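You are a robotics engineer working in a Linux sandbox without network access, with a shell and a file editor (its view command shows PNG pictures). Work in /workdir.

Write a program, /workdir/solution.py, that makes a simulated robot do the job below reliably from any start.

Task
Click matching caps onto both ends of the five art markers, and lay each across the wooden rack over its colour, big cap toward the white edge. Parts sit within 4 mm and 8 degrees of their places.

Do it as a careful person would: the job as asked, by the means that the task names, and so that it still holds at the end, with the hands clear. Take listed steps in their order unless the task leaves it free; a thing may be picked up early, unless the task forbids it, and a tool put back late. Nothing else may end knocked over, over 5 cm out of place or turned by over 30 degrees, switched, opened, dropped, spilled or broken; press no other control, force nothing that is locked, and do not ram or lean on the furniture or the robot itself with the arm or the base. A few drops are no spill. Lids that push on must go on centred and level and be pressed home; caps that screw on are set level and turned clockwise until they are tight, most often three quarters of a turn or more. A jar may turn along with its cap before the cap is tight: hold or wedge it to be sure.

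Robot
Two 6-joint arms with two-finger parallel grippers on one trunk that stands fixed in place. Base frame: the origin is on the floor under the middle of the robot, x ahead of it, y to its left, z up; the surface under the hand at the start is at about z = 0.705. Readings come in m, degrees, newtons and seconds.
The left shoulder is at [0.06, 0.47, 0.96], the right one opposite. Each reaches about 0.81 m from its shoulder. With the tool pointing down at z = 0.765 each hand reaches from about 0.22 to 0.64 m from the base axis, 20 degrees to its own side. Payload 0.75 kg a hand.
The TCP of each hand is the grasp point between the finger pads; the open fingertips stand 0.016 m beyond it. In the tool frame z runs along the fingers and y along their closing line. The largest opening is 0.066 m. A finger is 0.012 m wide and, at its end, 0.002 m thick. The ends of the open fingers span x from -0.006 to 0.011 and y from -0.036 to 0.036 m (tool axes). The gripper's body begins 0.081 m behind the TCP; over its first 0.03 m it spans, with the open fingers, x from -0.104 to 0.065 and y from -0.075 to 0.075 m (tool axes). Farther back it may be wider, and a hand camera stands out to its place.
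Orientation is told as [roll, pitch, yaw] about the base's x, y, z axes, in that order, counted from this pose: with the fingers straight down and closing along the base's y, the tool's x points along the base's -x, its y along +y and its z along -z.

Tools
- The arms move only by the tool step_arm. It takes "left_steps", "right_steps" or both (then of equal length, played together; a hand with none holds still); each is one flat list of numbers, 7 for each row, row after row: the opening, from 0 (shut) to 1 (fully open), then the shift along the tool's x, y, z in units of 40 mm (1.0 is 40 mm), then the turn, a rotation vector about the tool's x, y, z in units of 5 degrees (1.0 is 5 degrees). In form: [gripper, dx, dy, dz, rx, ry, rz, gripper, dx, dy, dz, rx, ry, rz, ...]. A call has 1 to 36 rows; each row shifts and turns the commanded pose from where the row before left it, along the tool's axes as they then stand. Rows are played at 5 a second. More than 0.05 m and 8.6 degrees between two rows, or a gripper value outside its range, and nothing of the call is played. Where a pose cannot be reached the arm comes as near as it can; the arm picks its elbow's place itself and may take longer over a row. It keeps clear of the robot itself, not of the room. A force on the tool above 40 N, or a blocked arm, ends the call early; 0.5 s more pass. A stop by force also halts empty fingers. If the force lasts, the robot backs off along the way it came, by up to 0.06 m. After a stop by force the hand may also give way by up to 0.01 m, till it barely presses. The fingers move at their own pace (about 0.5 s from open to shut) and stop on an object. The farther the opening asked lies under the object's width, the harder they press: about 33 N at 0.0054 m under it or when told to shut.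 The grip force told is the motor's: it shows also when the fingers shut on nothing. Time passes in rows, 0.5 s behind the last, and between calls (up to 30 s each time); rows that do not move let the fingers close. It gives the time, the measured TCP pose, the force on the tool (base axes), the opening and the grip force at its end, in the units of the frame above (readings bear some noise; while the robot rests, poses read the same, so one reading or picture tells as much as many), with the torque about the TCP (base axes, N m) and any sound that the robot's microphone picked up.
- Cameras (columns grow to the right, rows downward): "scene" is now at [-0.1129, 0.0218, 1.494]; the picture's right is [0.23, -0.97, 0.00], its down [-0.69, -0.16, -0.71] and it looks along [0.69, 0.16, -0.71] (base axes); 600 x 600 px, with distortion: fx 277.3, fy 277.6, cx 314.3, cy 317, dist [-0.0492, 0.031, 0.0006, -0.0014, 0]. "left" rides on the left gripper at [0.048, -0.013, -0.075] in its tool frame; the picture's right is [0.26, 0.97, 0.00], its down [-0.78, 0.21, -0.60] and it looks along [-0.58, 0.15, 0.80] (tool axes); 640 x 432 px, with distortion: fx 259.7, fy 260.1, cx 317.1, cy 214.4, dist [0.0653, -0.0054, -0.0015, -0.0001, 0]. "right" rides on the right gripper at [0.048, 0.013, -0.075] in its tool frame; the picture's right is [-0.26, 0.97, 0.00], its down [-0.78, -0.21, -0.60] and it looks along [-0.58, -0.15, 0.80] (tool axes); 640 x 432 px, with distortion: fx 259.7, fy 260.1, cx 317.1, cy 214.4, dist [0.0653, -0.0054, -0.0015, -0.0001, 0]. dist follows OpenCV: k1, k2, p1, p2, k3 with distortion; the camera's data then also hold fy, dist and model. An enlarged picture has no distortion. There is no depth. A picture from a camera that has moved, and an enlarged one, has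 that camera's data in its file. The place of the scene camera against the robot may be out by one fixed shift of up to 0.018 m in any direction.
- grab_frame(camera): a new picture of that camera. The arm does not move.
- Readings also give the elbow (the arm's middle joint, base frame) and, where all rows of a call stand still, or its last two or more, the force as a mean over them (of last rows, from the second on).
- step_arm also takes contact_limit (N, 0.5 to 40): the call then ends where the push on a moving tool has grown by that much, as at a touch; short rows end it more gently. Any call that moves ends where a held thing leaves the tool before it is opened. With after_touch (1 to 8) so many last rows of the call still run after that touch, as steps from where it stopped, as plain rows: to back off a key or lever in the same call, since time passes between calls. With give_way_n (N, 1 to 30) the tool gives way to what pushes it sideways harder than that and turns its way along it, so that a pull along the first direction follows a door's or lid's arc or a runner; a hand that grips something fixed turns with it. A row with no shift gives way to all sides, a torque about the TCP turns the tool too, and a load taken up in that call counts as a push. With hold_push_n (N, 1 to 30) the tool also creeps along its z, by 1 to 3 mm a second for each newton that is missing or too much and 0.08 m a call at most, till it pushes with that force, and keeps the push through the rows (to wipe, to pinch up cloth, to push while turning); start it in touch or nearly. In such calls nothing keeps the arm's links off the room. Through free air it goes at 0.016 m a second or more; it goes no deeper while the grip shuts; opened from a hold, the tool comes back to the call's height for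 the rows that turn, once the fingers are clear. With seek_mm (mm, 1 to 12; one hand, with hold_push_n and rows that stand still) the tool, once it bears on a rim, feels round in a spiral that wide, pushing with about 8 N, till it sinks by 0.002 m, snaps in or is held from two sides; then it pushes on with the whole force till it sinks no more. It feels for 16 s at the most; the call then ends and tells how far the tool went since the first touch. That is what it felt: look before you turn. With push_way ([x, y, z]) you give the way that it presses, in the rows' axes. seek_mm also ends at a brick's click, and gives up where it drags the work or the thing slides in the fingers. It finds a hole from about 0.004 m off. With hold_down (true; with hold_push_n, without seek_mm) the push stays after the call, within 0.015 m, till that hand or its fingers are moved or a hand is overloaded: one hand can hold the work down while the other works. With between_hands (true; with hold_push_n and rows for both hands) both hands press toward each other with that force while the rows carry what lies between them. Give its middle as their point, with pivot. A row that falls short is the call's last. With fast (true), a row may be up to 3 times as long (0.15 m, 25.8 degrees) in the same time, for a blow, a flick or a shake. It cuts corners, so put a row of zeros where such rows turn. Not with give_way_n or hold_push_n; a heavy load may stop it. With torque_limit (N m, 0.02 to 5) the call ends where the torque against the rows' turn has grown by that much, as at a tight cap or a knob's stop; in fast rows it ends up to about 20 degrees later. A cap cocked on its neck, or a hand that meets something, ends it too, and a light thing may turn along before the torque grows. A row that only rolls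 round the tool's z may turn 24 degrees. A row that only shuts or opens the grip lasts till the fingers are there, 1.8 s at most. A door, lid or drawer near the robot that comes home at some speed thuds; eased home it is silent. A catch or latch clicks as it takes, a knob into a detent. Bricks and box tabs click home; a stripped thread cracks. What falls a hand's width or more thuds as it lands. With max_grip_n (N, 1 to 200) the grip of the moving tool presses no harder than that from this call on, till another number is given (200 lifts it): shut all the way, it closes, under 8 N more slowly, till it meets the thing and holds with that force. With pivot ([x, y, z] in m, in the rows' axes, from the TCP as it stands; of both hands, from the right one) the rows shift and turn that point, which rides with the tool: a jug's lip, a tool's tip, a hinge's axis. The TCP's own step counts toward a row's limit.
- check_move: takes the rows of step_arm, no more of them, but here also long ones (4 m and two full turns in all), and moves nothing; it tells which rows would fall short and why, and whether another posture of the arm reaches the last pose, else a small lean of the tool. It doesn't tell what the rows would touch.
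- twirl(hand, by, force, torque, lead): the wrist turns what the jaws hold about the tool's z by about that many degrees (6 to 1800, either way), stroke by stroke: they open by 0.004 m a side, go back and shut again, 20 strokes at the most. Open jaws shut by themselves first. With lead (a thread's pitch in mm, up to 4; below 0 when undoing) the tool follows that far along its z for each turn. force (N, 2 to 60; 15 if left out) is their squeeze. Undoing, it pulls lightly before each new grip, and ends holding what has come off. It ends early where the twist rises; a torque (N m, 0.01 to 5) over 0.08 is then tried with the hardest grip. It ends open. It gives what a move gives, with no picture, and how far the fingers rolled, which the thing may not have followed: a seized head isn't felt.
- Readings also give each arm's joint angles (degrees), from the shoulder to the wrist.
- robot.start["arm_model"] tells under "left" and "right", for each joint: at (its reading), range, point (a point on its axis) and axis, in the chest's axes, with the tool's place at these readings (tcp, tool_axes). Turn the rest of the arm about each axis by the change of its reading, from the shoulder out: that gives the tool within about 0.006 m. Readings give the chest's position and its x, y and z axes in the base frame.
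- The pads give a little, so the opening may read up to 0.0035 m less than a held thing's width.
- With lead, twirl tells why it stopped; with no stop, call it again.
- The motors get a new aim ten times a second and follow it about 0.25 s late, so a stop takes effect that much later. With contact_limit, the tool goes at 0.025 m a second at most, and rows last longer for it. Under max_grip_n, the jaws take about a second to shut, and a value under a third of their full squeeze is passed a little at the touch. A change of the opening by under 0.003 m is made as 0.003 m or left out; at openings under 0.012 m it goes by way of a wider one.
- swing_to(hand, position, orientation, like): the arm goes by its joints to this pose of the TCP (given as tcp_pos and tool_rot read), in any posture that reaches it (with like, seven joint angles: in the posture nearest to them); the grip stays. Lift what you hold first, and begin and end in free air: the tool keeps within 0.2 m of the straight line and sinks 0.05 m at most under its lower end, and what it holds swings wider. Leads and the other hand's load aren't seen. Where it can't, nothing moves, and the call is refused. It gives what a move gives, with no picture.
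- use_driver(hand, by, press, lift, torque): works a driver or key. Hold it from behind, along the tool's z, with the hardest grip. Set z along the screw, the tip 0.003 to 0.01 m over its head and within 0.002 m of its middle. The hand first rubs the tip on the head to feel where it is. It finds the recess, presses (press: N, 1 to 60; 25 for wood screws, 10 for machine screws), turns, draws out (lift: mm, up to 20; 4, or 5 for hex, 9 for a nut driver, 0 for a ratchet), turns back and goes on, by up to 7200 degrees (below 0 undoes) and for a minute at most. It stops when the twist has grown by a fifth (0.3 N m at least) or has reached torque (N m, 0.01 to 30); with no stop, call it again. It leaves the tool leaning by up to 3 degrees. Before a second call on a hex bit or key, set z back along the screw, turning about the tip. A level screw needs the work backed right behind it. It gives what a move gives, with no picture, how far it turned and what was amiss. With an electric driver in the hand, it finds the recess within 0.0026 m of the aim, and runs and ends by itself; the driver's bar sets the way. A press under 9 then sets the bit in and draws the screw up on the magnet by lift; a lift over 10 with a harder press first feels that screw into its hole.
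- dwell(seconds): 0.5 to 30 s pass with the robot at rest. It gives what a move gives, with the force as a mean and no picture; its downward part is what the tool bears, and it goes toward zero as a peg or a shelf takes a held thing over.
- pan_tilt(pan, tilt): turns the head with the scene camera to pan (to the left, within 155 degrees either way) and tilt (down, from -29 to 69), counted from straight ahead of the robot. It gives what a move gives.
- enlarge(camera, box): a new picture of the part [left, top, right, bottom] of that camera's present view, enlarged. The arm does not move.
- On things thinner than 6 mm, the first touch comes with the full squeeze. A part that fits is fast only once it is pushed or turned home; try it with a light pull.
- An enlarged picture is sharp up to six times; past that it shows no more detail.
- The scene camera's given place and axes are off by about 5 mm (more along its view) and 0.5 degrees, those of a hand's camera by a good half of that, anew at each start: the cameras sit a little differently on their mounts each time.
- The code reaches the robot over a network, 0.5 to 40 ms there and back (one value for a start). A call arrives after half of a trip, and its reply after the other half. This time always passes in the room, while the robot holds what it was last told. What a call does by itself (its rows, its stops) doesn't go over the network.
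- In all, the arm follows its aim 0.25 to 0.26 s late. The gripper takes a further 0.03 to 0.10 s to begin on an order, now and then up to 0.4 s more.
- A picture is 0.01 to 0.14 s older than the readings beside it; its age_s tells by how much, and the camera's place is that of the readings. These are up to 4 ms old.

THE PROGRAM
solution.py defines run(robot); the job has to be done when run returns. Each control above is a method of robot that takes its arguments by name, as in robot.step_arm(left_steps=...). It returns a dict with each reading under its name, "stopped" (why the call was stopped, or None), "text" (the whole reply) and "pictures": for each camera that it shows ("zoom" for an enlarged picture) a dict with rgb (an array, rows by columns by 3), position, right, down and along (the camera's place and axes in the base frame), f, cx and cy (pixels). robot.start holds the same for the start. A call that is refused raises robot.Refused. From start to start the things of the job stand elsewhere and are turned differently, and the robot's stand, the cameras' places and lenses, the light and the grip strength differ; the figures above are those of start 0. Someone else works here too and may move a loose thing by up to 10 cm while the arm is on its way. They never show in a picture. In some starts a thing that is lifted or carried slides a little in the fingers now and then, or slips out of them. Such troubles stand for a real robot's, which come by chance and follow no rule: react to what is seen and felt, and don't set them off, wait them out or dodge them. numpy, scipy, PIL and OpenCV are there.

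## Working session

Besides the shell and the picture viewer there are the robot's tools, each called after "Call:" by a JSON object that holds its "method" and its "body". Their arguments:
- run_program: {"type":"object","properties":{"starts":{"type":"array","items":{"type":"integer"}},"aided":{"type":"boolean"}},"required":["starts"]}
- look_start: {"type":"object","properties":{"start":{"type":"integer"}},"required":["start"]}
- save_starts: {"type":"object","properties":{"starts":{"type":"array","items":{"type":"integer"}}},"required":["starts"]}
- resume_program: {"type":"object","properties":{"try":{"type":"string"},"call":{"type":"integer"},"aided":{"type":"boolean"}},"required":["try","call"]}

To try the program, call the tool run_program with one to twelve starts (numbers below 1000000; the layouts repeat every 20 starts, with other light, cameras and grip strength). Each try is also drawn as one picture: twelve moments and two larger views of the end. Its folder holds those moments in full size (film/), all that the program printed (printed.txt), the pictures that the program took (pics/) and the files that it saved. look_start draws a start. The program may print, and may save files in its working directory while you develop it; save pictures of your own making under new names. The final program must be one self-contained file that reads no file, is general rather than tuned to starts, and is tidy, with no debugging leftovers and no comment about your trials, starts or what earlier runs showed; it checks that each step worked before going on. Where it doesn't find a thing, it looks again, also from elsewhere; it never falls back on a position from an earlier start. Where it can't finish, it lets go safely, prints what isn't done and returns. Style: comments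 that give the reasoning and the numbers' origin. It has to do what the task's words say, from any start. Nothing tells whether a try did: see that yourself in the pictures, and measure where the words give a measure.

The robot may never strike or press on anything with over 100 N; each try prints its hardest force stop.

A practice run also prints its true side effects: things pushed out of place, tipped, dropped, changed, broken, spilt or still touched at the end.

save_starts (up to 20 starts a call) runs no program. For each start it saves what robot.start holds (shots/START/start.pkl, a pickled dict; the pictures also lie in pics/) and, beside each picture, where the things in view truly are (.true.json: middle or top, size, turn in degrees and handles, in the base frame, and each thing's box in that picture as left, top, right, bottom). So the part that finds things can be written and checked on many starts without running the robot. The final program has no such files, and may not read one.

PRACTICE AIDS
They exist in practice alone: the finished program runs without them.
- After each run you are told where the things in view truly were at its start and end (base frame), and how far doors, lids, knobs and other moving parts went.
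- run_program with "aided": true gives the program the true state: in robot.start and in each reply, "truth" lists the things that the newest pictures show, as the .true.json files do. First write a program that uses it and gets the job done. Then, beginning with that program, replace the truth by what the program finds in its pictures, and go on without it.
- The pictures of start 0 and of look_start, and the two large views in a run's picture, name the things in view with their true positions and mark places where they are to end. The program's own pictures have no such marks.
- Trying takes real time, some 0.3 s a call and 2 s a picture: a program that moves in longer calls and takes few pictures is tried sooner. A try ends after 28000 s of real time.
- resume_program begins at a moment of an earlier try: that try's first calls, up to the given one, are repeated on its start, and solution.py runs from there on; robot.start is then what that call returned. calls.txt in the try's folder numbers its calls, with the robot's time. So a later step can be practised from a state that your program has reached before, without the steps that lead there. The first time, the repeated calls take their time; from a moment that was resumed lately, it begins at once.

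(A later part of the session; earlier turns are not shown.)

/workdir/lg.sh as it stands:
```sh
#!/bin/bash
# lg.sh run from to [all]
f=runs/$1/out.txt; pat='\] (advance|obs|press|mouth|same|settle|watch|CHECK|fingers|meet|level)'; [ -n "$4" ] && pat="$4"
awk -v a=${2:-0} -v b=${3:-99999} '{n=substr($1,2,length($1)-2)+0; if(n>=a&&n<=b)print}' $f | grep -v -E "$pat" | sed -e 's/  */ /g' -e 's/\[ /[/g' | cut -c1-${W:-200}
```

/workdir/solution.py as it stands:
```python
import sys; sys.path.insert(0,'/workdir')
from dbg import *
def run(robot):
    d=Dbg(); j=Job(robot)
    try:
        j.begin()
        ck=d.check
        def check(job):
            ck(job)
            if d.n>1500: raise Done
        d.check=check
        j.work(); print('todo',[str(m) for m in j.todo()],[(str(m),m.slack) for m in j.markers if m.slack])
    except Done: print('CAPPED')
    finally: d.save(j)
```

Call:
{"method": "run_program", "body": {"starts": [401,409,405,510,511,513,514,516], "aided": true}}

```text
start 401: the program ran to its end; ended at 1080 s after 723 calls; force stops 0; side effects: none; picture: runs/042_start401/film.png
truly, at the start (base frame, m): wooden marker rack middle [0.544, 0.035, 0.726], turned 7.0 degrees; red art marker middle [0.527, 0.222, 0.721], turned 97.0 degrees; yellow art marker middle [0.437, 0.218, 0.721], turned 106.0 degrees; green art marker middle [0.375, 0.203, 0.721], turned 98.0 degrees; blue art marker middle [0.585, 0.207, 0.721], turned 104.0 degrees; purple art marker middle [0.482, 0.198, 0.721], turned 102.0 degrees; big red art marker cap middle [0.473, -0.155, 0.722], turned 107.0 degrees; small red art marker cap middle [0.413, -0.262, 0.721], turned 105.0 degrees; big yellow art marker cap middle [0.367, -0.16, 0.722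], turned 96.0 degrees; small yellow art marker cap middle [0.571, -0.268, 0.721], turned 82.0 degrees; big green art marker cap middle [0.576, -0.161, 0.722], turned 110.0 degrees; small green art marker cap middle [0.47, -0.272, 0.721], turned 86.0 degrees; big blue art marker cap middle [0.425, -0.174, 0.722], turned 116.0 degrees; small blue art marker cap middle [0.516, -0.258, 0.721], turned 100.0 degrees; big purple art marker cap middle [0.518, -0.17, 0.722], turned 92.0 degrees; small purple art marker cap middle [0.369, -0.269, 0.721], turned 90.0 degrees
truly, at the end (base frame, m): wooden marker rack middle [0.545, 0.035, 0.726], turned 7.0 degrees; red art marker middle [0.543, 0.099, 0.738], turned -83.0 degrees; yellow art marker middle [0.548, 0.068, 0.738], turned -91.0 degrees; green art marker middle [0.551, 0.036, 0.738], turned -83.0 degrees; blue art marker middle [0.556, 0.004, 0.738], turned 97.0 degrees; purple art marker middle [0.56, -0.027, 0.738], turned 97.0 degrees; big red art marker cap middle [0.591, 0.105, 0.738], turned 97.0 degrees; small red art marker cap middle [0.469, 0.09, 0.738], turned -83.0 degrees; big yellow art marker cap middle [0.595, 0.074, 0.738], turned 97.0 degrees; small yellow art marker cap middle [0.473, 0.058, 0.738], turned -83.0 degrees; big green art marker cap middle [0.598, 0.042, 0.738], turned 97.0 degrees; small green art marker cap middle [0.476, 0.027, 0.738], turned -83.0 degrees; big blue art marker cap middle [0.604, 0.01, 0.738], turned -83.0 degrees; small blue art marker cap middle [0.482, -0.005, 0.738], turned -83.0 degrees; big purple art marker cap middle [0.608, -0.021, 0.738], turned -56.0 degrees; small purple art marker cap middle [0.486, -0.037, 0.738], turned -83.0 degrees
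todo [] []

start 409: the program ran to its end; ended at 2302 s after 1359 calls; force stops 0; side effects: none; picture: runs/042_start409/film.png
truly, at the start (base frame, m): wooden marker rack middle [0.527, 0.07, 0.725], turned 78.0 degrees; red art marker middle [0.422, 0.245, 0.721], turned 106.0 degrees; yellow art marker middle [0.331, 0.24, 0.721], turned 115.0 degrees; green art marker middle [0.27, 0.225, 0.721], turned 107.0 degrees; blue art marker middle [0.479, 0.23, 0.721], turned 113.0 degrees; purple art marker middle [0.377, 0.22, 0.721], turned 111.0 degrees; big red art marker cap middle [0.37, -0.133, 0.722], turned 118.0 degrees; small red art marker cap middle [0.31, -0.241, 0.721], turned 107.0 degrees; big yellow art marker cap middle [0.264, -0.138, 0.722], turned 108.0 degrees; small yellow art marker cap middle [0.468, -0.245, 0.721], turned 84.0 degrees; big green art marker cap middle [0.472, -0.138, 0.722], turned 121.0 degrees; small green art marker cap middle [0.367, -0.25, 0.721], turned 88.0 degrees; big blue art marker cap middle [0.322, -0.153, 0.722], turned 126.0 degrees; small blue art marker cap middle [0.413, -0.235, 0.721], turned 102.0 degrees; big purple art marker cap middle [0.415, -0.148, 0.722], turned 104.0 degrees; small purple art marker cap middle [0.266, -0.247, 0.721], turned 92.0 degrees
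truly, at the end (base frame, m): wooden marker rack middle [0.53, 0.069, 0.725], turned 79.0 degrees; red art marker middle [0.47, 0.089, 0.742], turned -14.0 degrees; yellow art marker middle [0.501, 0.082, 0.74], turned -14.0 degrees; green art marker middle [0.533, 0.076, 0.737], turned -180.0 degrees; blue art marker middle [0.564, 0.069, 0.734], turned -14.0 degrees; purple art marker middle [0.595, 0.064, 0.731], turned 169.0 degrees; big red art marker cap middle [0.479, 0.136, 0.742], turned 169.0 degrees; small red art marker cap middle [0.456, 0.014, 0.743], turned -10.0 degrees; big yellow art marker cap middle [0.51, 0.129, 0.739], turned 169.0 degrees; small yellow art marker cap middle [0.487, 0.009, 0.741], turned -11.0 degrees; big green art marker cap middle [0.542, 0.123, 0.736], turned 169.0 degrees; small green art marker cap middle [0.519, 0.002, 0.738], turned -11.0 degrees; big blue art marker cap middle [0.573, 0.117, 0.733], turned 170.0 degrees; small blue art marker cap middle [0.55, -0.004, 0.735], turned -11.0 degrees; big purple art marker cap middle [0.604, 0.111, 0.73], turned 165.0 degrees; small purple art marker cap middle [0.581, -0.009, 0.732], turned -17.0 degrees
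todo [] [('red marker', {'small'})]

start 405: the program ran to its end; ended at 1275 s after 814 calls; force stops 0; side effects: none; picture: runs/042_start405/film.png
truly, at the start (base frame, m): wooden marker rack middle [0.564, 0.073, 0.727], turned -74.0 degrees; red art marker middle [0.472, 0.345, 0.721], turned 92.0 degrees; yellow art marker middle [0.381, 0.34, 0.721], turned 101.0 degrees; green art marker middle [0.32, 0.325, 0.721], turned 93.0 degrees; blue art marker middle [0.529, 0.33, 0.721], turned 99.0 degrees; purple art marker middle [0.427, 0.32, 0.721], turned 97.0 degrees; big red art marker cap middle [0.42, -0.033, 0.722], turned 101.0 degrees; small red art marker cap middle [0.36, -0.141, 0.721], turned 105.0 degrees; big yellow art marker cap middle [0.314, -0.038, 0.722], turned 90.0 degrees; small yellow art marker cap middle [0.518, -0.145, 0.721], turned 82.0 degrees; big green art marker cap middle [0.522, -0.038, 0.722], turned 104.0 degrees; small green art marker cap middle [0.417, -0.15, 0.721], turned 86.0 degrees; big blue art marker cap middle [0.372, -0.053, 0.722], turned 110.0 degrees; small blue art marker cap middle [0.463, -0.135, 0.721], turned 100.0 degrees; big purple art marker cap middle [0.465, -0.048, 0.722], turned 86.0 degrees; small purple art marker cap middle [0.316, -0.147, 0.721], turned 90.0 degrees
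truly, at the end (base frame, m): wooden marker rack middle [0.564, 0.074, 0.727], turned -74.0 degrees; red art marker middle [0.627, 0.083, 0.739], turned 10.0 degrees; yellow art marker middle [0.596, 0.076, 0.739], turned -74.0 degrees; green art marker middle [0.565, 0.067, 0.739], turned -109.0 degrees; blue art marker middle [0.535, 0.059, 0.739], turned -153.0 degrees; purple art marker middle [0.504, 0.048, 0.739], turned 7.0 degrees; big red art marker cap middle [0.64, 0.037, 0.74], turned 16.0 degrees; small red art marker cap middle [0.607, 0.155, 0.738], turned -164.0 degrees; big yellow art marker cap middle [0.609, 0.03, 0.74], turned 16.0 degrees; small yellow art marker cap middle [0.576, 0.148, 0.737], turned -164.0 degrees; big green art marker cap middle [0.578, 0.021, 0.74], turned 16.0 degrees; small green art marker cap middle [0.545, 0.139, 0.737], turned -165.0 degrees; big blue art marker cap middle [0.548, 0.013, 0.74], turned 16.0 degrees; small blue art marker cap middle [0.514, 0.131, 0.737], turned -165.0 degrees; big purple art marker cap middle [0.517, 0.002, 0.74], turned 16.0 degrees; small purple art marker cap middle [0.484, 0.12, 0.738], turned -164.0 degrees
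todo [] []

start 510: the program ran to its end; ended at 1527 s after 902 calls; force stops 0; side effects: none; picture: runs/042_start510/film.png
truly, at the start (base frame, m): wooden marker rack middle [0.407, 0.012, 0.726], turned 0.0 degrees; red art marker middle [0.522, 0.195, 0.721], turned 78.0 degrees; yellow art marker middle [0.431, 0.19, 0.721], turned 88.0 degrees; green art marker middle [0.37, 0.175, 0.721], turned 79.0 degrees; blue art marker middle [0.579, 0.18, 0.721], turned 86.0 degrees; purple art marker middle [0.477, 0.17, 0.721], turned 83.0 degrees; big red art marker cap middle [0.47, -0.183, 0.722], turned 85.0 degrees; small red art marker cap middle [0.41, -0.291, 0.721], turned 104.0 degrees; big yellow art marker cap middle [0.364, -0.188, 0.722], turned 73.0 degrees; small yellow art marker cap middle [0.568, -0.295, 0.721], turned 81.0 degrees; big green art marker cap middle [0.573, -0.188, 0.722], turned 88.0 degrees; small green art marker cap middle [0.467, -0.3, 0.721], turned 85.0 degrees; big blue art marker cap middle [0.422, -0.202, 0.722], turned 94.0 degrees; small blue art marker cap middle [0.513, -0.285, 0.721], turned 99.0 degrees; big purple art marker cap middle [0.515, -0.198, 0.722], turned 69.0 degrees; small purple art marker cap middle [0.366, -0.297, 0.721], turned 89.0 degrees
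truly, at the end (base frame, m): wooden marker rack middle [0.407, 0.012, 0.726], turned 0.0 degrees; red art marker middle [0.416, 0.076, 0.738], turned -92.0 degrees; yellow art marker middle [0.415, 0.044, 0.738], turned -90.0 degrees; green art marker middle [0.415, 0.012, 0.738], turned -90.0 degrees; blue art marker middle [0.414, -0.02, 0.738], turned -90.0 degrees; purple art marker middle [0.414, -0.052, 0.738], turned 90.0 degrees; big red art marker cap middle [0.464, 0.076, 0.738], turned 90.0 degrees; small red art marker cap middle [0.341, 0.075, 0.738], turned -90.0 degrees; big yellow art marker cap middle [0.463, 0.044, 0.738], turned 90.0 degrees; small yellow art marker cap middle [0.34, 0.043, 0.738], turned -90.0 degrees; big green art marker cap middle [0.463, 0.012, 0.738], turned 90.0 degrees; small green art marker cap middle [0.34, 0.011, 0.738], turned -90.0 degrees; big blue art marker cap middle [0.462, -0.02, 0.738], turned 90.0 degrees; small blue art marker cap middle [0.339, -0.021, 0.738], turned -90.0 degrees; big purple art marker cap middle [0.462, -0.052, 0.738], turned -89.0 degrees; small purple art marker cap middle [0.339, -0.053, 0.738], turned -90.0 degrees
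todo [] []

start 511: the program ran to its end; ended at 1121 s after 748 calls; force stops 0; side effects: none; picture: runs/042_start511/film.png
truly, at the start (base frame, m): wooden marker rack middle [0.492, -0.04, 0.726], turned 136.0 degrees; red art marker middle [0.422, 0.195, 0.721], turned 104.0 degrees; yellow art marker middle [0.331, 0.19, 0.721], turned 112.0 degrees; green art marker middle [0.27, 0.175, 0.721], turned 105.0 degrees; blue art marker middle [0.479, 0.18, 0.721], turned 111.0 degrees; purple art marker middle [0.377, 0.17, 0.721], turned 109.0 degrees; big red art marker cap middle [0.37, -0.183, 0.722], turned 115.0 degrees; small red art marker cap middle [0.31, -0.291, 0.721], turned 106.0 degrees; big yellow art marker cap middle [0.264, -0.188, 0.722], turned 105.0 degrees; small yellow art marker cap middle [0.468, -0.295, 0.721], turned 83.0 degrees; big green art marker cap middle [0.472, -0.188, 0.722], turned 118.0 degrees; small green art marker cap middle [0.367, -0.3, 0.721], turned 87.0 degrees; big blue art marker cap middle [0.322, -0.203, 0.722], turned 123.0 degrees; small blue art marker cap middle [0.413, -0.285, 0.721], turned 101.0 degrees; big purple art marker cap middle [0.415, -0.198, 0.722], turned 101.0 degrees; small purple art marker cap middle [0.266, -0.297, 0.721], turned 92.0 degrees
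truly, at the end (base frame, m): wooden marker rack middle [0.492, -0.04, 0.726], turned 136.0 degrees; red art marker middle [0.442, -0.081, 0.738], turned -134.0 degrees; yellow art marker middle [0.466, -0.059, 0.738], turned -134.0 degrees; green art marker middle [0.487, -0.035, 0.738], turned -134.0 degrees; blue art marker middle [0.51, -0.013, 0.738], turned 46.0 degrees; purple art marker middle [0.533, 0.009, 0.738], turned 46.0 degrees; big red art marker cap middle [0.407, -0.047, 0.738], turned 46.0 degrees; small red art marker cap middle [0.495, -0.133, 0.738], turned 46.0 degrees; big yellow art marker cap middle [0.431, -0.026, 0.738], turned 46.0 degrees; small yellow art marker cap middle [0.519, -0.112, 0.738], turned 46.0 degrees; big green art marker cap middle [0.452, -0.001, 0.738], turned -134.0 degrees; small green art marker cap middle [0.54, -0.087, 0.738], turned 46.0 degrees; big blue art marker cap middle [0.476, 0.02, 0.738], turned -134.0 degrees; small blue art marker cap middle [0.564, -0.066, 0.738], turned 46.0 degrees; big purple art marker cap middle [0.498, 0.043, 0.738], turned -134.0 degrees; small purple art marker cap middle [0.587, -0.043, 0.738], turned 46.0 degrees
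todo [] []

start 513: the program ran to its end; ended at 1122 s after 744 calls; force stops 0; side effects: none; picture: runs/042_start513/film.png
truly, at the start (base frame, m): wooden marker rack middle [0.524, 0.059, 0.726], turned -152.0 degrees; red art marker middle [0.572, 0.295, 0.721], turned 88.0 degrees; yellow art marker middle [0.481, 0.29, 0.721], turned 97.0 degrees; green art marker middle [0.42, 0.275, 0.721], turned 89.0 degrees; blue art marker middle [0.629, 0.28, 0.721], turned 95.0 degrees; purple art marker middle [0.527, 0.27, 0.721], turned 93.0 degrees; big red art marker cap middle [0.52, -0.083, 0.722], turned 96.0 degrees; small red art marker cap middle [0.46, -0.191, 0.721], turned 105.0 degrees; big yellow art marker cap middle [0.414, -0.088, 0.722], turned 85.0 degrees; small yellow art marker cap middle [0.618, -0.195, 0.721], turned 82.0 degrees; big green art marker cap middle [0.622, -0.088, 0.722], turned 99.0 degrees; small green art marker cap middle [0.517, -0.2, 0.721], turned 86.0 degrees; big blue art marker cap middle [0.472, -0.103, 0.722], turned 106.0 degrees; small blue art marker cap middle [0.563, -0.185, 0.721], turned 100.0 degrees; big purple art marker cap middle [0.565, -0.098, 0.722], turned 81.0 degrees; small purple art marker cap middle [0.416, -0.197, 0.721], turned 90.0 degrees
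truly, at the end (base frame, m): wooden marker rack middle [0.524, 0.059, 0.726], turned -152.0 degrees; red art marker middle [0.547, -0.002, 0.738], turned 118.0 degrees; yellow art marker middle [0.533, 0.027, 0.738], turned 118.0 degrees; green art marker middle [0.518, 0.055, 0.738], turned -62.0 degrees; blue art marker middle [0.503, 0.083, 0.738], turned -39.0 degrees; purple art marker middle [0.488, 0.112, 0.738], turned 117.0 degrees; big red art marker cap middle [0.504, -0.024, 0.738], turned 118.0 degrees; small red art marker cap middle [0.613, 0.033, 0.738], turned -62.0 degrees; big yellow art marker cap middle [0.49, 0.005, 0.738], turned 118.0 degrees; small yellow art marker cap middle [0.599, 0.062, 0.738], turned -62.0 degrees; big green art marker cap middle [0.475, 0.033, 0.738], turned -62.0 degrees; small green art marker cap middle [0.584, 0.09, 0.738], turned 118.0 degrees; big blue art marker cap middle [0.46, 0.061, 0.738], turned -62.0 degrees; small blue art marker cap middle [0.569, 0.118, 0.738], turned 118.0 degrees; big purple art marker cap middle [0.446, 0.09, 0.738], turned -62.0 degrees; small purple art marker cap middle [0.555, 0.147, 0.738], turned 118.0 degrees
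todo [] []

start 514: the program ran to its end; ended at 2277 s after 1336 calls; force stops 0; side effects: none; picture: runs/042_start514/film.png
truly, at the start (base frame, m): wooden marker rack middle [0.513, 0.042, 0.726], turned -14.0 degrees; red art marker middle [0.476, 0.233, 0.721], turned 100.0 degrees; yellow art marker middle [0.385, 0.228, 0.721], turned 109.0 degrees; green art marker middle [0.324, 0.212, 0.721], turned 101.0 degrees; blue art marker middle [0.533, 0.218, 0.721], turned 107.0 degrees; purple art marker middle [0.431, 0.208, 0.721], turned 105.0 degrees; big red art marker cap middle [0.424, -0.145, 0.722], turned 110.0 degrees; small red art marker cap middle [0.365, -0.253, 0.721], turned 106.0 degrees; big yellow art marker cap middle [0.319, -0.15, 0.722], turned 100.0 degrees; small yellow art marker cap middle [0.523, -0.257, 0.721], turned 83.0 degrees; big green art marker cap middle [0.527, -0.15, 0.722], turned 113.0 degrees; small green art marker cap middle [0.422, -0.262, 0.721], turned 87.0 degrees; big blue art marker cap middle [0.377, -0.165, 0.722], turned 119.0 degrees; small blue art marker cap middle [0.468, -0.248, 0.721], turned 101.0 degrees; big purple art marker cap middle [0.47, -0.16, 0.722], turned 96.0 degrees; small purple art marker cap middle [0.321, -0.26, 0.721], turned 91.0 degrees
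truly, at the end (base frame, m): wooden marker rack middle [0.516, 0.041, 0.726], turned -13.0 degrees; red art marker middle [0.538, 0.102, 0.738], turned 77.0 degrees; yellow art marker middle [0.529, 0.071, 0.738], turned -167.0 degrees; green art marker middle [0.524, 0.039, 0.738], turned -103.0 degrees; blue art marker middle [0.517, 0.008, 0.738], turned -103.0 degrees; purple art marker middle [0.389, 0.228, 0.721], turned 34.0 degrees; big red art marker cap middle [0.584, 0.091, 0.738], turned 77.0 degrees; small red art marker cap middle [0.465, 0.119, 0.738], turned -103.0 degrees; big yellow art marker cap middle [0.575, 0.06, 0.738], turned 77.0 degrees; small yellow art marker cap middle [0.456, 0.088, 0.738], turned -103.0 degrees; big green art marker cap middle [0.571, 0.028, 0.738], turned 77.0 degrees; small green art marker cap middle [0.451, 0.056, 0.738], turned -103.0 degrees; big blue art marker cap middle [0.563, -0.003, 0.738], turned 77.0 degrees; small blue art marker cap middle [0.444, 0.025, 0.738], turned -103.0 degrees; big purple art marker cap middle [0.45, 0.054, 0.722], turned 75.0 degrees; small purple art marker cap middle [0.323, 0.191, 0.721], turned -60.0 degrees
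the big purple cap is not where it was: looking again
the big purple cap is nowhere to be seen: looking again
the blue marker is not where it was: looking again
the red marker cannot be put on the rack with this grasp: looking again
the right hand does not get to its place: looking again
the big purple cap is not where it was: looking again
the big purple cap is nowhere to be seen: looking again
the big purple cap is nowhere to be seen: looking again
todo ['purple marker'] []

start 516: the program ran to its end; ended at 1091 s after 731 calls; force stops 0; side effects: none; picture: runs/042_start516/film.png
truly, at the start (base frame, m): wooden marker rack middle [0.32, -0.049, 0.726], turned 146.0 degrees; red art marker middle [0.422, 0.145, 0.721], turned 80.0 degrees; yellow art marker middle [0.331, 0.14, 0.721], turned 90.0 degrees; green art marker middle [0.27, 0.125, 0.721], turned 82.0 degrees; blue art marker middle [0.479, 0.13, 0.721], turned 88.0 degrees; purple art marker middle [0.377, 0.12, 0.721], turned 86.0 degrees; big red art marker cap middle [0.37, -0.233, 0.722], turned 87.0 degrees; small red art marker cap middle [0.31, -0.341, 0.721], turned 104.0 degrees; big yellow art marker cap middle [0.264, -0.238, 0.722], turned 76.0 degrees; small yellow art marker cap middle [0.468, -0.345, 0.721], turned 81.0 degrees; big green art marker cap middle [0.473, -0.238, 0.722], turned 90.0 degrees; small green art marker cap middle [0.367, -0.35, 0.721], turned 85.0 degrees; big blue art marker cap middle [0.322, -0.252, 0.722], turned 97.0 degrees; small blue art marker cap middle [0.413, -0.335, 0.721], turned 99.0 degrees; big purple art marker cap middle [0.415, -0.248, 0.722], turned 72.0 degrees; small purple art marker cap middle [0.266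, -0.347, 0.721], turned 89.0 degrees
truly, at the end (base frame, m): wooden marker rack middle [0.32, -0.049, 0.726], turned 146.0 degrees; red art marker middle [0.279, -0.099, 0.738], turned -124.0 degrees; yellow art marker middle [0.298, -0.072, 0.738], turned -124.0 degrees; green art marker middle [0.315, -0.045, 0.738], turned -124.0 degrees; blue art marker middle [0.333, -0.019, 0.738], turned 55.0 degrees; purple art marker middle [0.35, 0.008, 0.738], turned -124.0 degrees; big red art marker cap middle [0.239, -0.072, 0.738], turned -124.0 degrees; small red art marker cap middle [0.342, -0.14, 0.738], turned 56.0 degrees; big yellow art marker cap middle [0.258, -0.046, 0.738], turned -124.0 degrees; small yellow art marker cap middle [0.36, -0.114, 0.738], turned 56.0 degrees; big green art marker cap middle [0.275, -0.018, 0.738], turned -124.0 degrees; small green art marker cap middle [0.377, -0.087, 0.738], turned 56.0 degrees; big blue art marker cap middle [0.293, 0.008, 0.738], turned -124.0 degrees; small blue art marker cap middle [0.395, -0.061, 0.738], turned 56.0 degrees; big purple art marker cap middle [0.31, 0.035, 0.738], turned -124.0 degrees; small purple art marker cap middle [0.412, -0.033, 0.738], turned 56.0 degrees
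todo [] []
```

```bash
cd /workdir && cp old/solution_f3.py solution.py; W=170 bash lg.sh 042_start514 0 260 '\] (same|fit|mouth|advance|obs|press|settle|watch|fingers|stances|misfit|stage|in_sight|find_hand)' | head -70
```

```text
[6] locate rack [0.78] True [520.17 54.61 724.01] moved None
[6] locate red marker [0.58 0.82] True [486.98 260.79 721.5 ] moved None
[6] locate yellow marker [0.63 0.86] True [393.06 254.85 721.5 ] moved None
[6] locate green marker [0.61 0.86] True [333.26 238.82 721.5 ] moved None
[6] locate blue marker [0.59 0.82] True [543.33 246.46 721.5 ] moved None
[6] locate purple marker [0.61 0.85] True [440.73 235.04 721.5 ] moved None
[6] locate big red cap [0.92 0.29 0.41 0.26] True [439.73 -137.44 721.93] moved None
[6] locate small red cap [1. 0.15 0.73 0.29] True [381.08 -247.85 720.7 ] moved None
[6] locate big yellow cap [1. 0.43 0.27] True [332.89 -143.8 721.93] moved None
[6] locate small yellow cap [1. 0.07] True [541.6 -250.85 720.7 ] moved None
[6] locate big green cap [0.11 0.91 0.43] True [544.27 -141.05 721.93] moved None
[6] locate small green cap [0.26 0.87 0.04] True [438.99 -256.96 720.7 ] moved None
[6] locate big blue cap [0.96 0.23 0.37] True [392.17 -157.56 721.93] moved None
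[6] locate small blue cap [0.97 0.24] True [485.95 -241.37 720.7 ] moved None
[6] locate big purple cap [0.87 0.16 0.32] True [486.24 -151.94 721.93] moved None
[6] locate small purple cap [0.92 0.27] True [336.32 -255.21 720.7 ] moved None
[6] level [0.3 -0.22 -6.18] [0.13 0.22 2.51] [0.52 0.62 0.71 0.75 0.75 0.96 0.81 0.85 0.86 0.82 0.85 0.88 1. 1. 0.98 0.89 0.87 0.96 0.97 0.88 0.92]
[9] CHECKPOINT
[12] sight big purple cap 1.0 [0.13 0.32 0.01 -0. -0. -0.69]
[16] sight small purple cap 1.0 [0.08 0.47 -0.01 0. -0. 0.17]
[22] sight purple marker 0.72 [0.15 -0.08 -0.01 0. 0. -0.13]
[22] plan purple marker left 1.8 tilt 25 way 1 roll 0
[26] sight purple marker 0.88 [0.12 0.05 -0.01 -0. -0.01 -0.07]
[32] plan big purple cap right 0.0 tilt 0 way 1 roll 0
[37] sight big purple cap 1.0 [0.15 0.16 0. -0. -0. -0.23]
[85] clicked big purple cap 0 -59.6
[92] plan small purple cap right 0.0 tilt 0 way 1 roll 0
[96] sight small purple cap 1.0 [0.42 0.09 0. 0. -0. 0.17]
[141] SOUND snap
[142] clicked small purple cap 1 -0.5
[147] lay_down purple marker 261 0.11378606735312091 0.0 (array([0.39, 0.09, 0.72]), array([0.87, 0.5 ]))
[173] CHECKPOINT
[173] plan purple marker left 2.0 tilt 25 way 1 roll 0
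[178] sight purple marker 0.96 [0.16 -0.16 0.01 -0. 0.01 0.05]
[187] plan big purple cap right 0.0 tilt 0 way 1 roll 0
[192] sight big purple cap 0.0 [0. 0. 0. 0. 0. 0.]
[192] PRINT the big purple cap is not where it was: looking again
[205] locate red marker [0.13 0.14 0.14 0.11 0.12 0.17 0.15 0.26 0.29] False [394.2 258.64 721.5 ] moved [9.03 -93.67 0. 0. 0. 9.14]
[205] locate blue marker [0.14 0.26 0.29 0.03 0.06 0.14 0.14] False [394.2 258.64 721.5 ] moved [-21.25 -149.09 0. 0. 0. 2.11]
[205] locate big purple cap [-0.2 0.53 0.16] False [472.64 38.17 721.93] moved [180.64 41.98 -0.11 0.03 0.03 94.12]
[205] CHECKPOINT
[208] locate big purple cap [0.05 0.33] False [505.78 -4.16 721.93] moved [144.13 2.52 -0.09 -0.01 0.03 -41.43]
[211] locate big purple cap [0.05] False [485.33 -146.85 721.94] moved [0. 0. 0. 0. 0. 0.]
[214] locate big purple cap [0.05 0.34] False [466.52 48. 721.93] moved [189.37 49.58 -0.12 -0.01 0.03 -45.34]
[217] locate big purple cap [0.05 0.14 0.37 0.39] False [476.29 42.89 721.93] moved [185.89 39.13 -0.11 -0.02 0.03 -76.25]
[219] lay_down purple marker 248 0.15499938973092917 0.0 (array([0.39, 0.11, 0.72]), array([0.87, 0.5 ]))
[236] PRINT the big purple cap is nowhere to be seen: looking again
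[241] locate big purple cap [-0.2 0.59 0.16 0.22] True [472.44 38.15 721.93] moved [180.6 42.17 -0.11 0.03 0.03 94.34]
[241] CHECKPOINT
[245] sight big blue cap 1.0 [0.46 0.19 -0.01 -0. -0. -0.37]
[248] plan blue marker left 1.3 tilt 25 way 1 roll 0
[253] sight blue marker 0.83 [0.07 -0.65 -0.01 0. -0. 0.07]
```

```bash
cd /workdir && grep -E 'clicked|squeeze|raising|PRINT|STOPPED|SOUND' runs/042_start409/out.txt | sed -e 's/  */ /g' | cut -c1-150
```

```text
[75] SOUND snap
[76] clicked big purple cap 1 -0.6
[128] SOUND snap
[129] clicked small purple cap 1 -0.2
[227] clicked big blue cap 0 -8.0
[284] SOUND snap
[285] clicked small blue cap 1 -0.4
[318] squeeze blue marker small 0.0 0.0
[329] raising 978 1.0 (array([ 0.26, -0.06, 0.79]), array([-0.32, -0.56]), np.float64(0.0), array([ 15., -90.]))
[486] squeeze blue marker small 0.0 0.0
[497] raising 990 1.0 (array([ 0.26, -0.06, 0.79]), array([-0.32, -0.56]), np.float64(0.0), array([ 15., -90.]))
[542] SOUND snap
[637] SOUND snap
[638] clicked big green cap 1 -0.0
[688] SOUND snap
[689] clicked small green cap 1 1.9
[773] SOUND snap
[774] clicked big yellow cap 1 -2.3
[824] SOUND snap
[825] clicked small yellow cap 1 -2.6
[909] SOUND snap
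[910] clicked big red cap 1 -2.0
[966] clicked small red cap 0 -3.6
[997] squeeze red marker big 0.0 0.0
[1008] raising 1107 1.0 (array([ 0.26, -0.06, 0.79]), array([-0.32, -0.56]), np.float64(0.0), array([ 15., -90.]))
[1178] squeeze red marker big 0.0 0.0
[1189] raising 1133 1.0 (array([ 0.26, -0.06, 0.79]), array([-0.32, -0.56]), np.float64(0.0), array([ 15., -90.]))
```

```bash
cd /workdir && W=260 bash lg.sh 042_start514 37 90 '\] (same|fit|mouth|fingers|stances|misfit)' | head -70; cat pc.py
```

```text
[37] obs right [3.84 2.97 0.17 0.43 -0.38 -0.06] hits 442 505
[37] sight big purple cap 1.0 [0.15 0.16 0. -0. -0. -0.23]
[39] settle right 1 [-0.13 -0.21 -0.11] [0.07 0.06 -0.26]
[43] obs right [0.39 0.05 -0.03 -0.02 -0. 0. ] <big purple cap> [1.17 0.18 -0.42 1.46 -0.01] r47/55 hits 407 461
[48] settle left 0 [0.07 -0.23 0.33] [0.1 0.01 -0.5 ]
[48] settle right 0 [0.54 -0.45 -0.05] [0.13 0.06 0.33]
[51] find_hand left [0 0 147] [0 0 133] [-5.74 -4.98 0.11 0.03 -1.27 -0.03]
[51] find_hand right [0 0 33] [0 0 12] [8.93 2.2 10.11 0.02 -0.75 1.04]
[51] obs left [-7.09 -2.59 -2.42 0.03 -0.8 -0.41] right [-2.89 -2.41 2.02 -0.9 -1.28 -0.03] <purple marker> [0.13 0.08 0.15 -0.7 -0.05] l116/155 r0/10 s135/188 <big purple cap> [-0.62 -0.19 1.35 -1.9 -0.13] r45/52 s31/75 hits 1197 1972
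[51] stage [57.02 10.45 4.34] [-4.72 0.04]
[51] obs left [-0.14 0.3 -0.26 -0.04 -0.04 0.03] right [0.19 0.05 0.08 0. -0. 0.01] <purple marker> [0.01 -0. -0.02 0.04 -0.02] l116/155 r0/10 s135/188 <big purple cap> [0.02 -0.02 -0.11 0. 0.1 ] r44/52 s32/75 hits 327 480
[51] watch [57.05 10.78 4.22] [-4.69 -0.07]
[51] in_sight [np.int64(132), np.int64(33)]
[52] advance 45 [41.39 3.8 -0.33] [0.68 -0.05]
[53] advance 45 [44.59 0.13 0.9 ] [0. 0.18]
[54] advance 37 [38.21 0.56 -0.91] [0.06 -0.02]
[57] find_hand left [0 8 150] [0 1 138] [-2.84 7.08 -6.96 0.33 -0.53 -0.73]
[57] find_hand right [0 21 14] [0 9 23] [-8.12 -0.62 -13.8 0.48 0.38 -0.81]
[57] obs left [0.4 -0.31 0.27 0.04 0.02 -0.03] right [-0.82 -0.29 0.8 -0.19 0.03 -0.22] <purple marker> [-0. 0.01 -0.02 0.05 0.06] l114/153 r1/31 s139/188 <big purple cap> [0.11 0.1 0.27 -1.2 0.45] r36/54 s17/75 hits 1206 2040
[57] stage [38.43 1.72 -1.01] [-1.09 -0.35]
[57] obs left [-0.38 0.88 -0.88 -0.01 -0.02 0.01] right [-2.2 0.02 0.46 -0.02 0.01 -0.02] <purple marker> [-0.01 0. 0.01 -0. -0.03] l113/152 r4/27 s139/188 <big purple cap> [0.11 -0.07 -0.35 -0.07 0.48] r37/55 s19/75 hits 312 497
[57] watch [41.24 2.74 -1.48] [-1.13 -0.79]
[57] in_sight [np.int64(145), np.int64(31)]
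[58] advance 34 [33.33 0.39 0.61] [-0. 0.07]
[59] advance 31.0 [31.75 0.14 0.86] [0.33 0.21]
[60] advance 28.0 [28.92 -0.09 0.39] [0.07 -0. ]
[61] advance 25.0 [25.99 -0.05 1.11] [-0.23 0.04]
[64] obs left [-0.22 0.34 -0.1 -0.02 -0.03 0.02] right [-0.13 -0.24 0.09 -0. 0. -0.01] <purple marker> [-0.03 0.01 -0.01 0.1 -0.04] l116/152 r2/55 s131/188 <big purple cap> [0.19 0.16 -0.85 1.93 -0.16] r36/51 s0/75 hits 285 521
[64] watch [26.24 -1.08 0.87] [1.69 0.2 ]
[64] in_sight [np.int64(135), np.int64(16)]
[65] advance 24.0 [23.34 0.66 0.59] [-0.14 0. ]
[66] advance 20.75 [19.84 0.39 -1.27] [0.19 0.02]
[67] advance 17.5 [15.89 0.09 -0.09] [0.11 -0.14]
[68] advance 14.25 [14.97 0.42 1.79] [0.03 0.12]
[69] advance 14.25 [13.46 -0.36 1.51] [-0.22 0.25]
[70] advance 11.0 [12. 0.16 0.45] [-0.15 0.18]
[73] obs left [-0.1 0.17 -0.34 -0.01 -0.06 0. ] right [-0.06 -0.63 0.05 -0. -0. -0.02] <purple marker> [-0.01 0.01 -0.02 0.04 -0.03] l121/154 r10/81 s115/188 <big purple cap> [0.33 0.08 -0.85 3.23 -0.17] l0/15 r48/54 s0/75 hits 294 567
[73] watch [12.09 -1.5 -0.48] [3.05 0.5 ]
[73] in_sight [np.int64(125), np.int64(103)]
[74] press 3.0 [2.48 -0.97 -2.72] [3.28 -0.15] [-3.9, 3.6, -0.1] [2.0, 1.8, -1.6]
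[75] press 6.0 [-3.88 -0.73 -3.83] [3.38 0.07] [-5.3, 4.6, -0.7] [7.7, 2.5, -1.3]
[76] press 9.0 [-3.66 -0.86 -4.28] [3.44 0.02] [-8.4, 6.0, -0.6] [9.0, 2.7, -0.4]
[77] press 12.0 [-3.7 0. -4.78] [3.41 -0.5 ] [-10.1, 6.0, 0.5] [9.6, -2.0, -1.4]
[78] press 15.0 [-3.89 -0.06 -4.71] [3.27 0.22] [-16.3, 8.5, -0.9] [17.2, 0.6, -0.6]
[79] press 16.5 [-4.07 -0.24 -4.94] [3.62 -0.21] [-16.2, 10.7, 0.2] [16.4, 0.2, -0.6]
[80] press 18.0 [-3.7 -0.22 -4.94] [2.84 -0.66] [-18.1, 9.4, -0.2] [23.7, 3.1, -0.5]
[81] press 19.5 [-3.84 -0.33 -4.84] [3.07 -0.38] [-21.3, 10.9, 0.9] [19.3, -0.1, 0.9]
[82] press 21.0 [-5.18 -0.35 -6.16] [3.07 -1.01] [-19.6, 9.2, -0.4] [20.2, -2.6, -0.8]
[83] press 22.5 [-6.18 -0.59 -6.46] [3.06 -0.87] [-18.3, 6.0, 0.1] [21.6, -2.2, -0.1]
[84] press 24.0 [-59.61 -0.85 -14.76] [3.99 -1. ] [-6.2, 7.3, -2.4] [7.1, -0.4, 0.3]
[85] clicked big purple cap 0 -59.6
# pc.py run out cols scale n... : montage of the pictures taken at these calls
import sys,pickle,glob,cv2,numpy as np
run,out,cols,sc=sys.argv[1],sys.argv[2],int(sys.argv[3]),float(sys.argv[4])
calls=[l.split() for l in open(f'runs/{run}/calls.txt')]
pn=[int(c[0]) for c in calls if c[3] in('enlarge','grab_frame')]
F=sorted(glob.glob(f'runs/{run}/pics/*.png'),key=lambda f:int(f.split('/')[-1].split('_')[0]))
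F=[f for f in F if not f.split('/')[-1].startswith('000')]
def files():
    return dict(zip(pn,F[len(F)-len(pn):]))
if __name__=='__main__':
    M=files(); ims=[]
    for a in sys.argv[5:]:
        n=max(k for k in M if k<=int(a.rstrip('f')))
        im=cv2.imread(f'runs/{run}/fits/{n:03d}.jpg') if a.endswith('f') else cv2.imread(M[n])
        s=sc*432/im.shape[0]; im=cv2.resize(im,None,fx=s,fy=s,interpolation=cv2.INTER_AREA if s<1 else cv2.INTER_CUBIC); cv2.putText(im,str(n),(4,16),0,.55,(0,255,255),2); ims.append(im)
    w=max(i.shape[1] for i in ims); h=max(i.shape[0] for i in ims); R=-(-len(ims)//cols); o=np.zeros((R*h,cols*w,3),np.uint8)
    for k,i in enumerate(ims): o[k//cols*h:k//cols*h+i.shape[0],k%cols*w:k%cols*w+i.shape[1]]=i
    cv2.imwrite(out,o); print(len(F),len(pn))
```

```bash
cd /workdir && python3 pc.py 042_start514 m.png 3 0.85 55 56 57 62 63 64 71 72 73; ls runs/042_start514/fits | sed -n 1,24p | tr '\n' ' '
```

```text
270 270
006.jpg 012.jpg 016.jpg 022.jpg 026.jpg 032.jpg 037.jpg 043.jpg 051.jpg 051_1.jpg 051_2.jpg 057.jpg 057_1.jpg 057_2.jpg 064.jpg 064_1.jpg 064_2.jpg 073.jpg 073_1.jpg 073_2.jpg 096.jpg 102.jpg 1022.jpg 1022_1.jpg 
```

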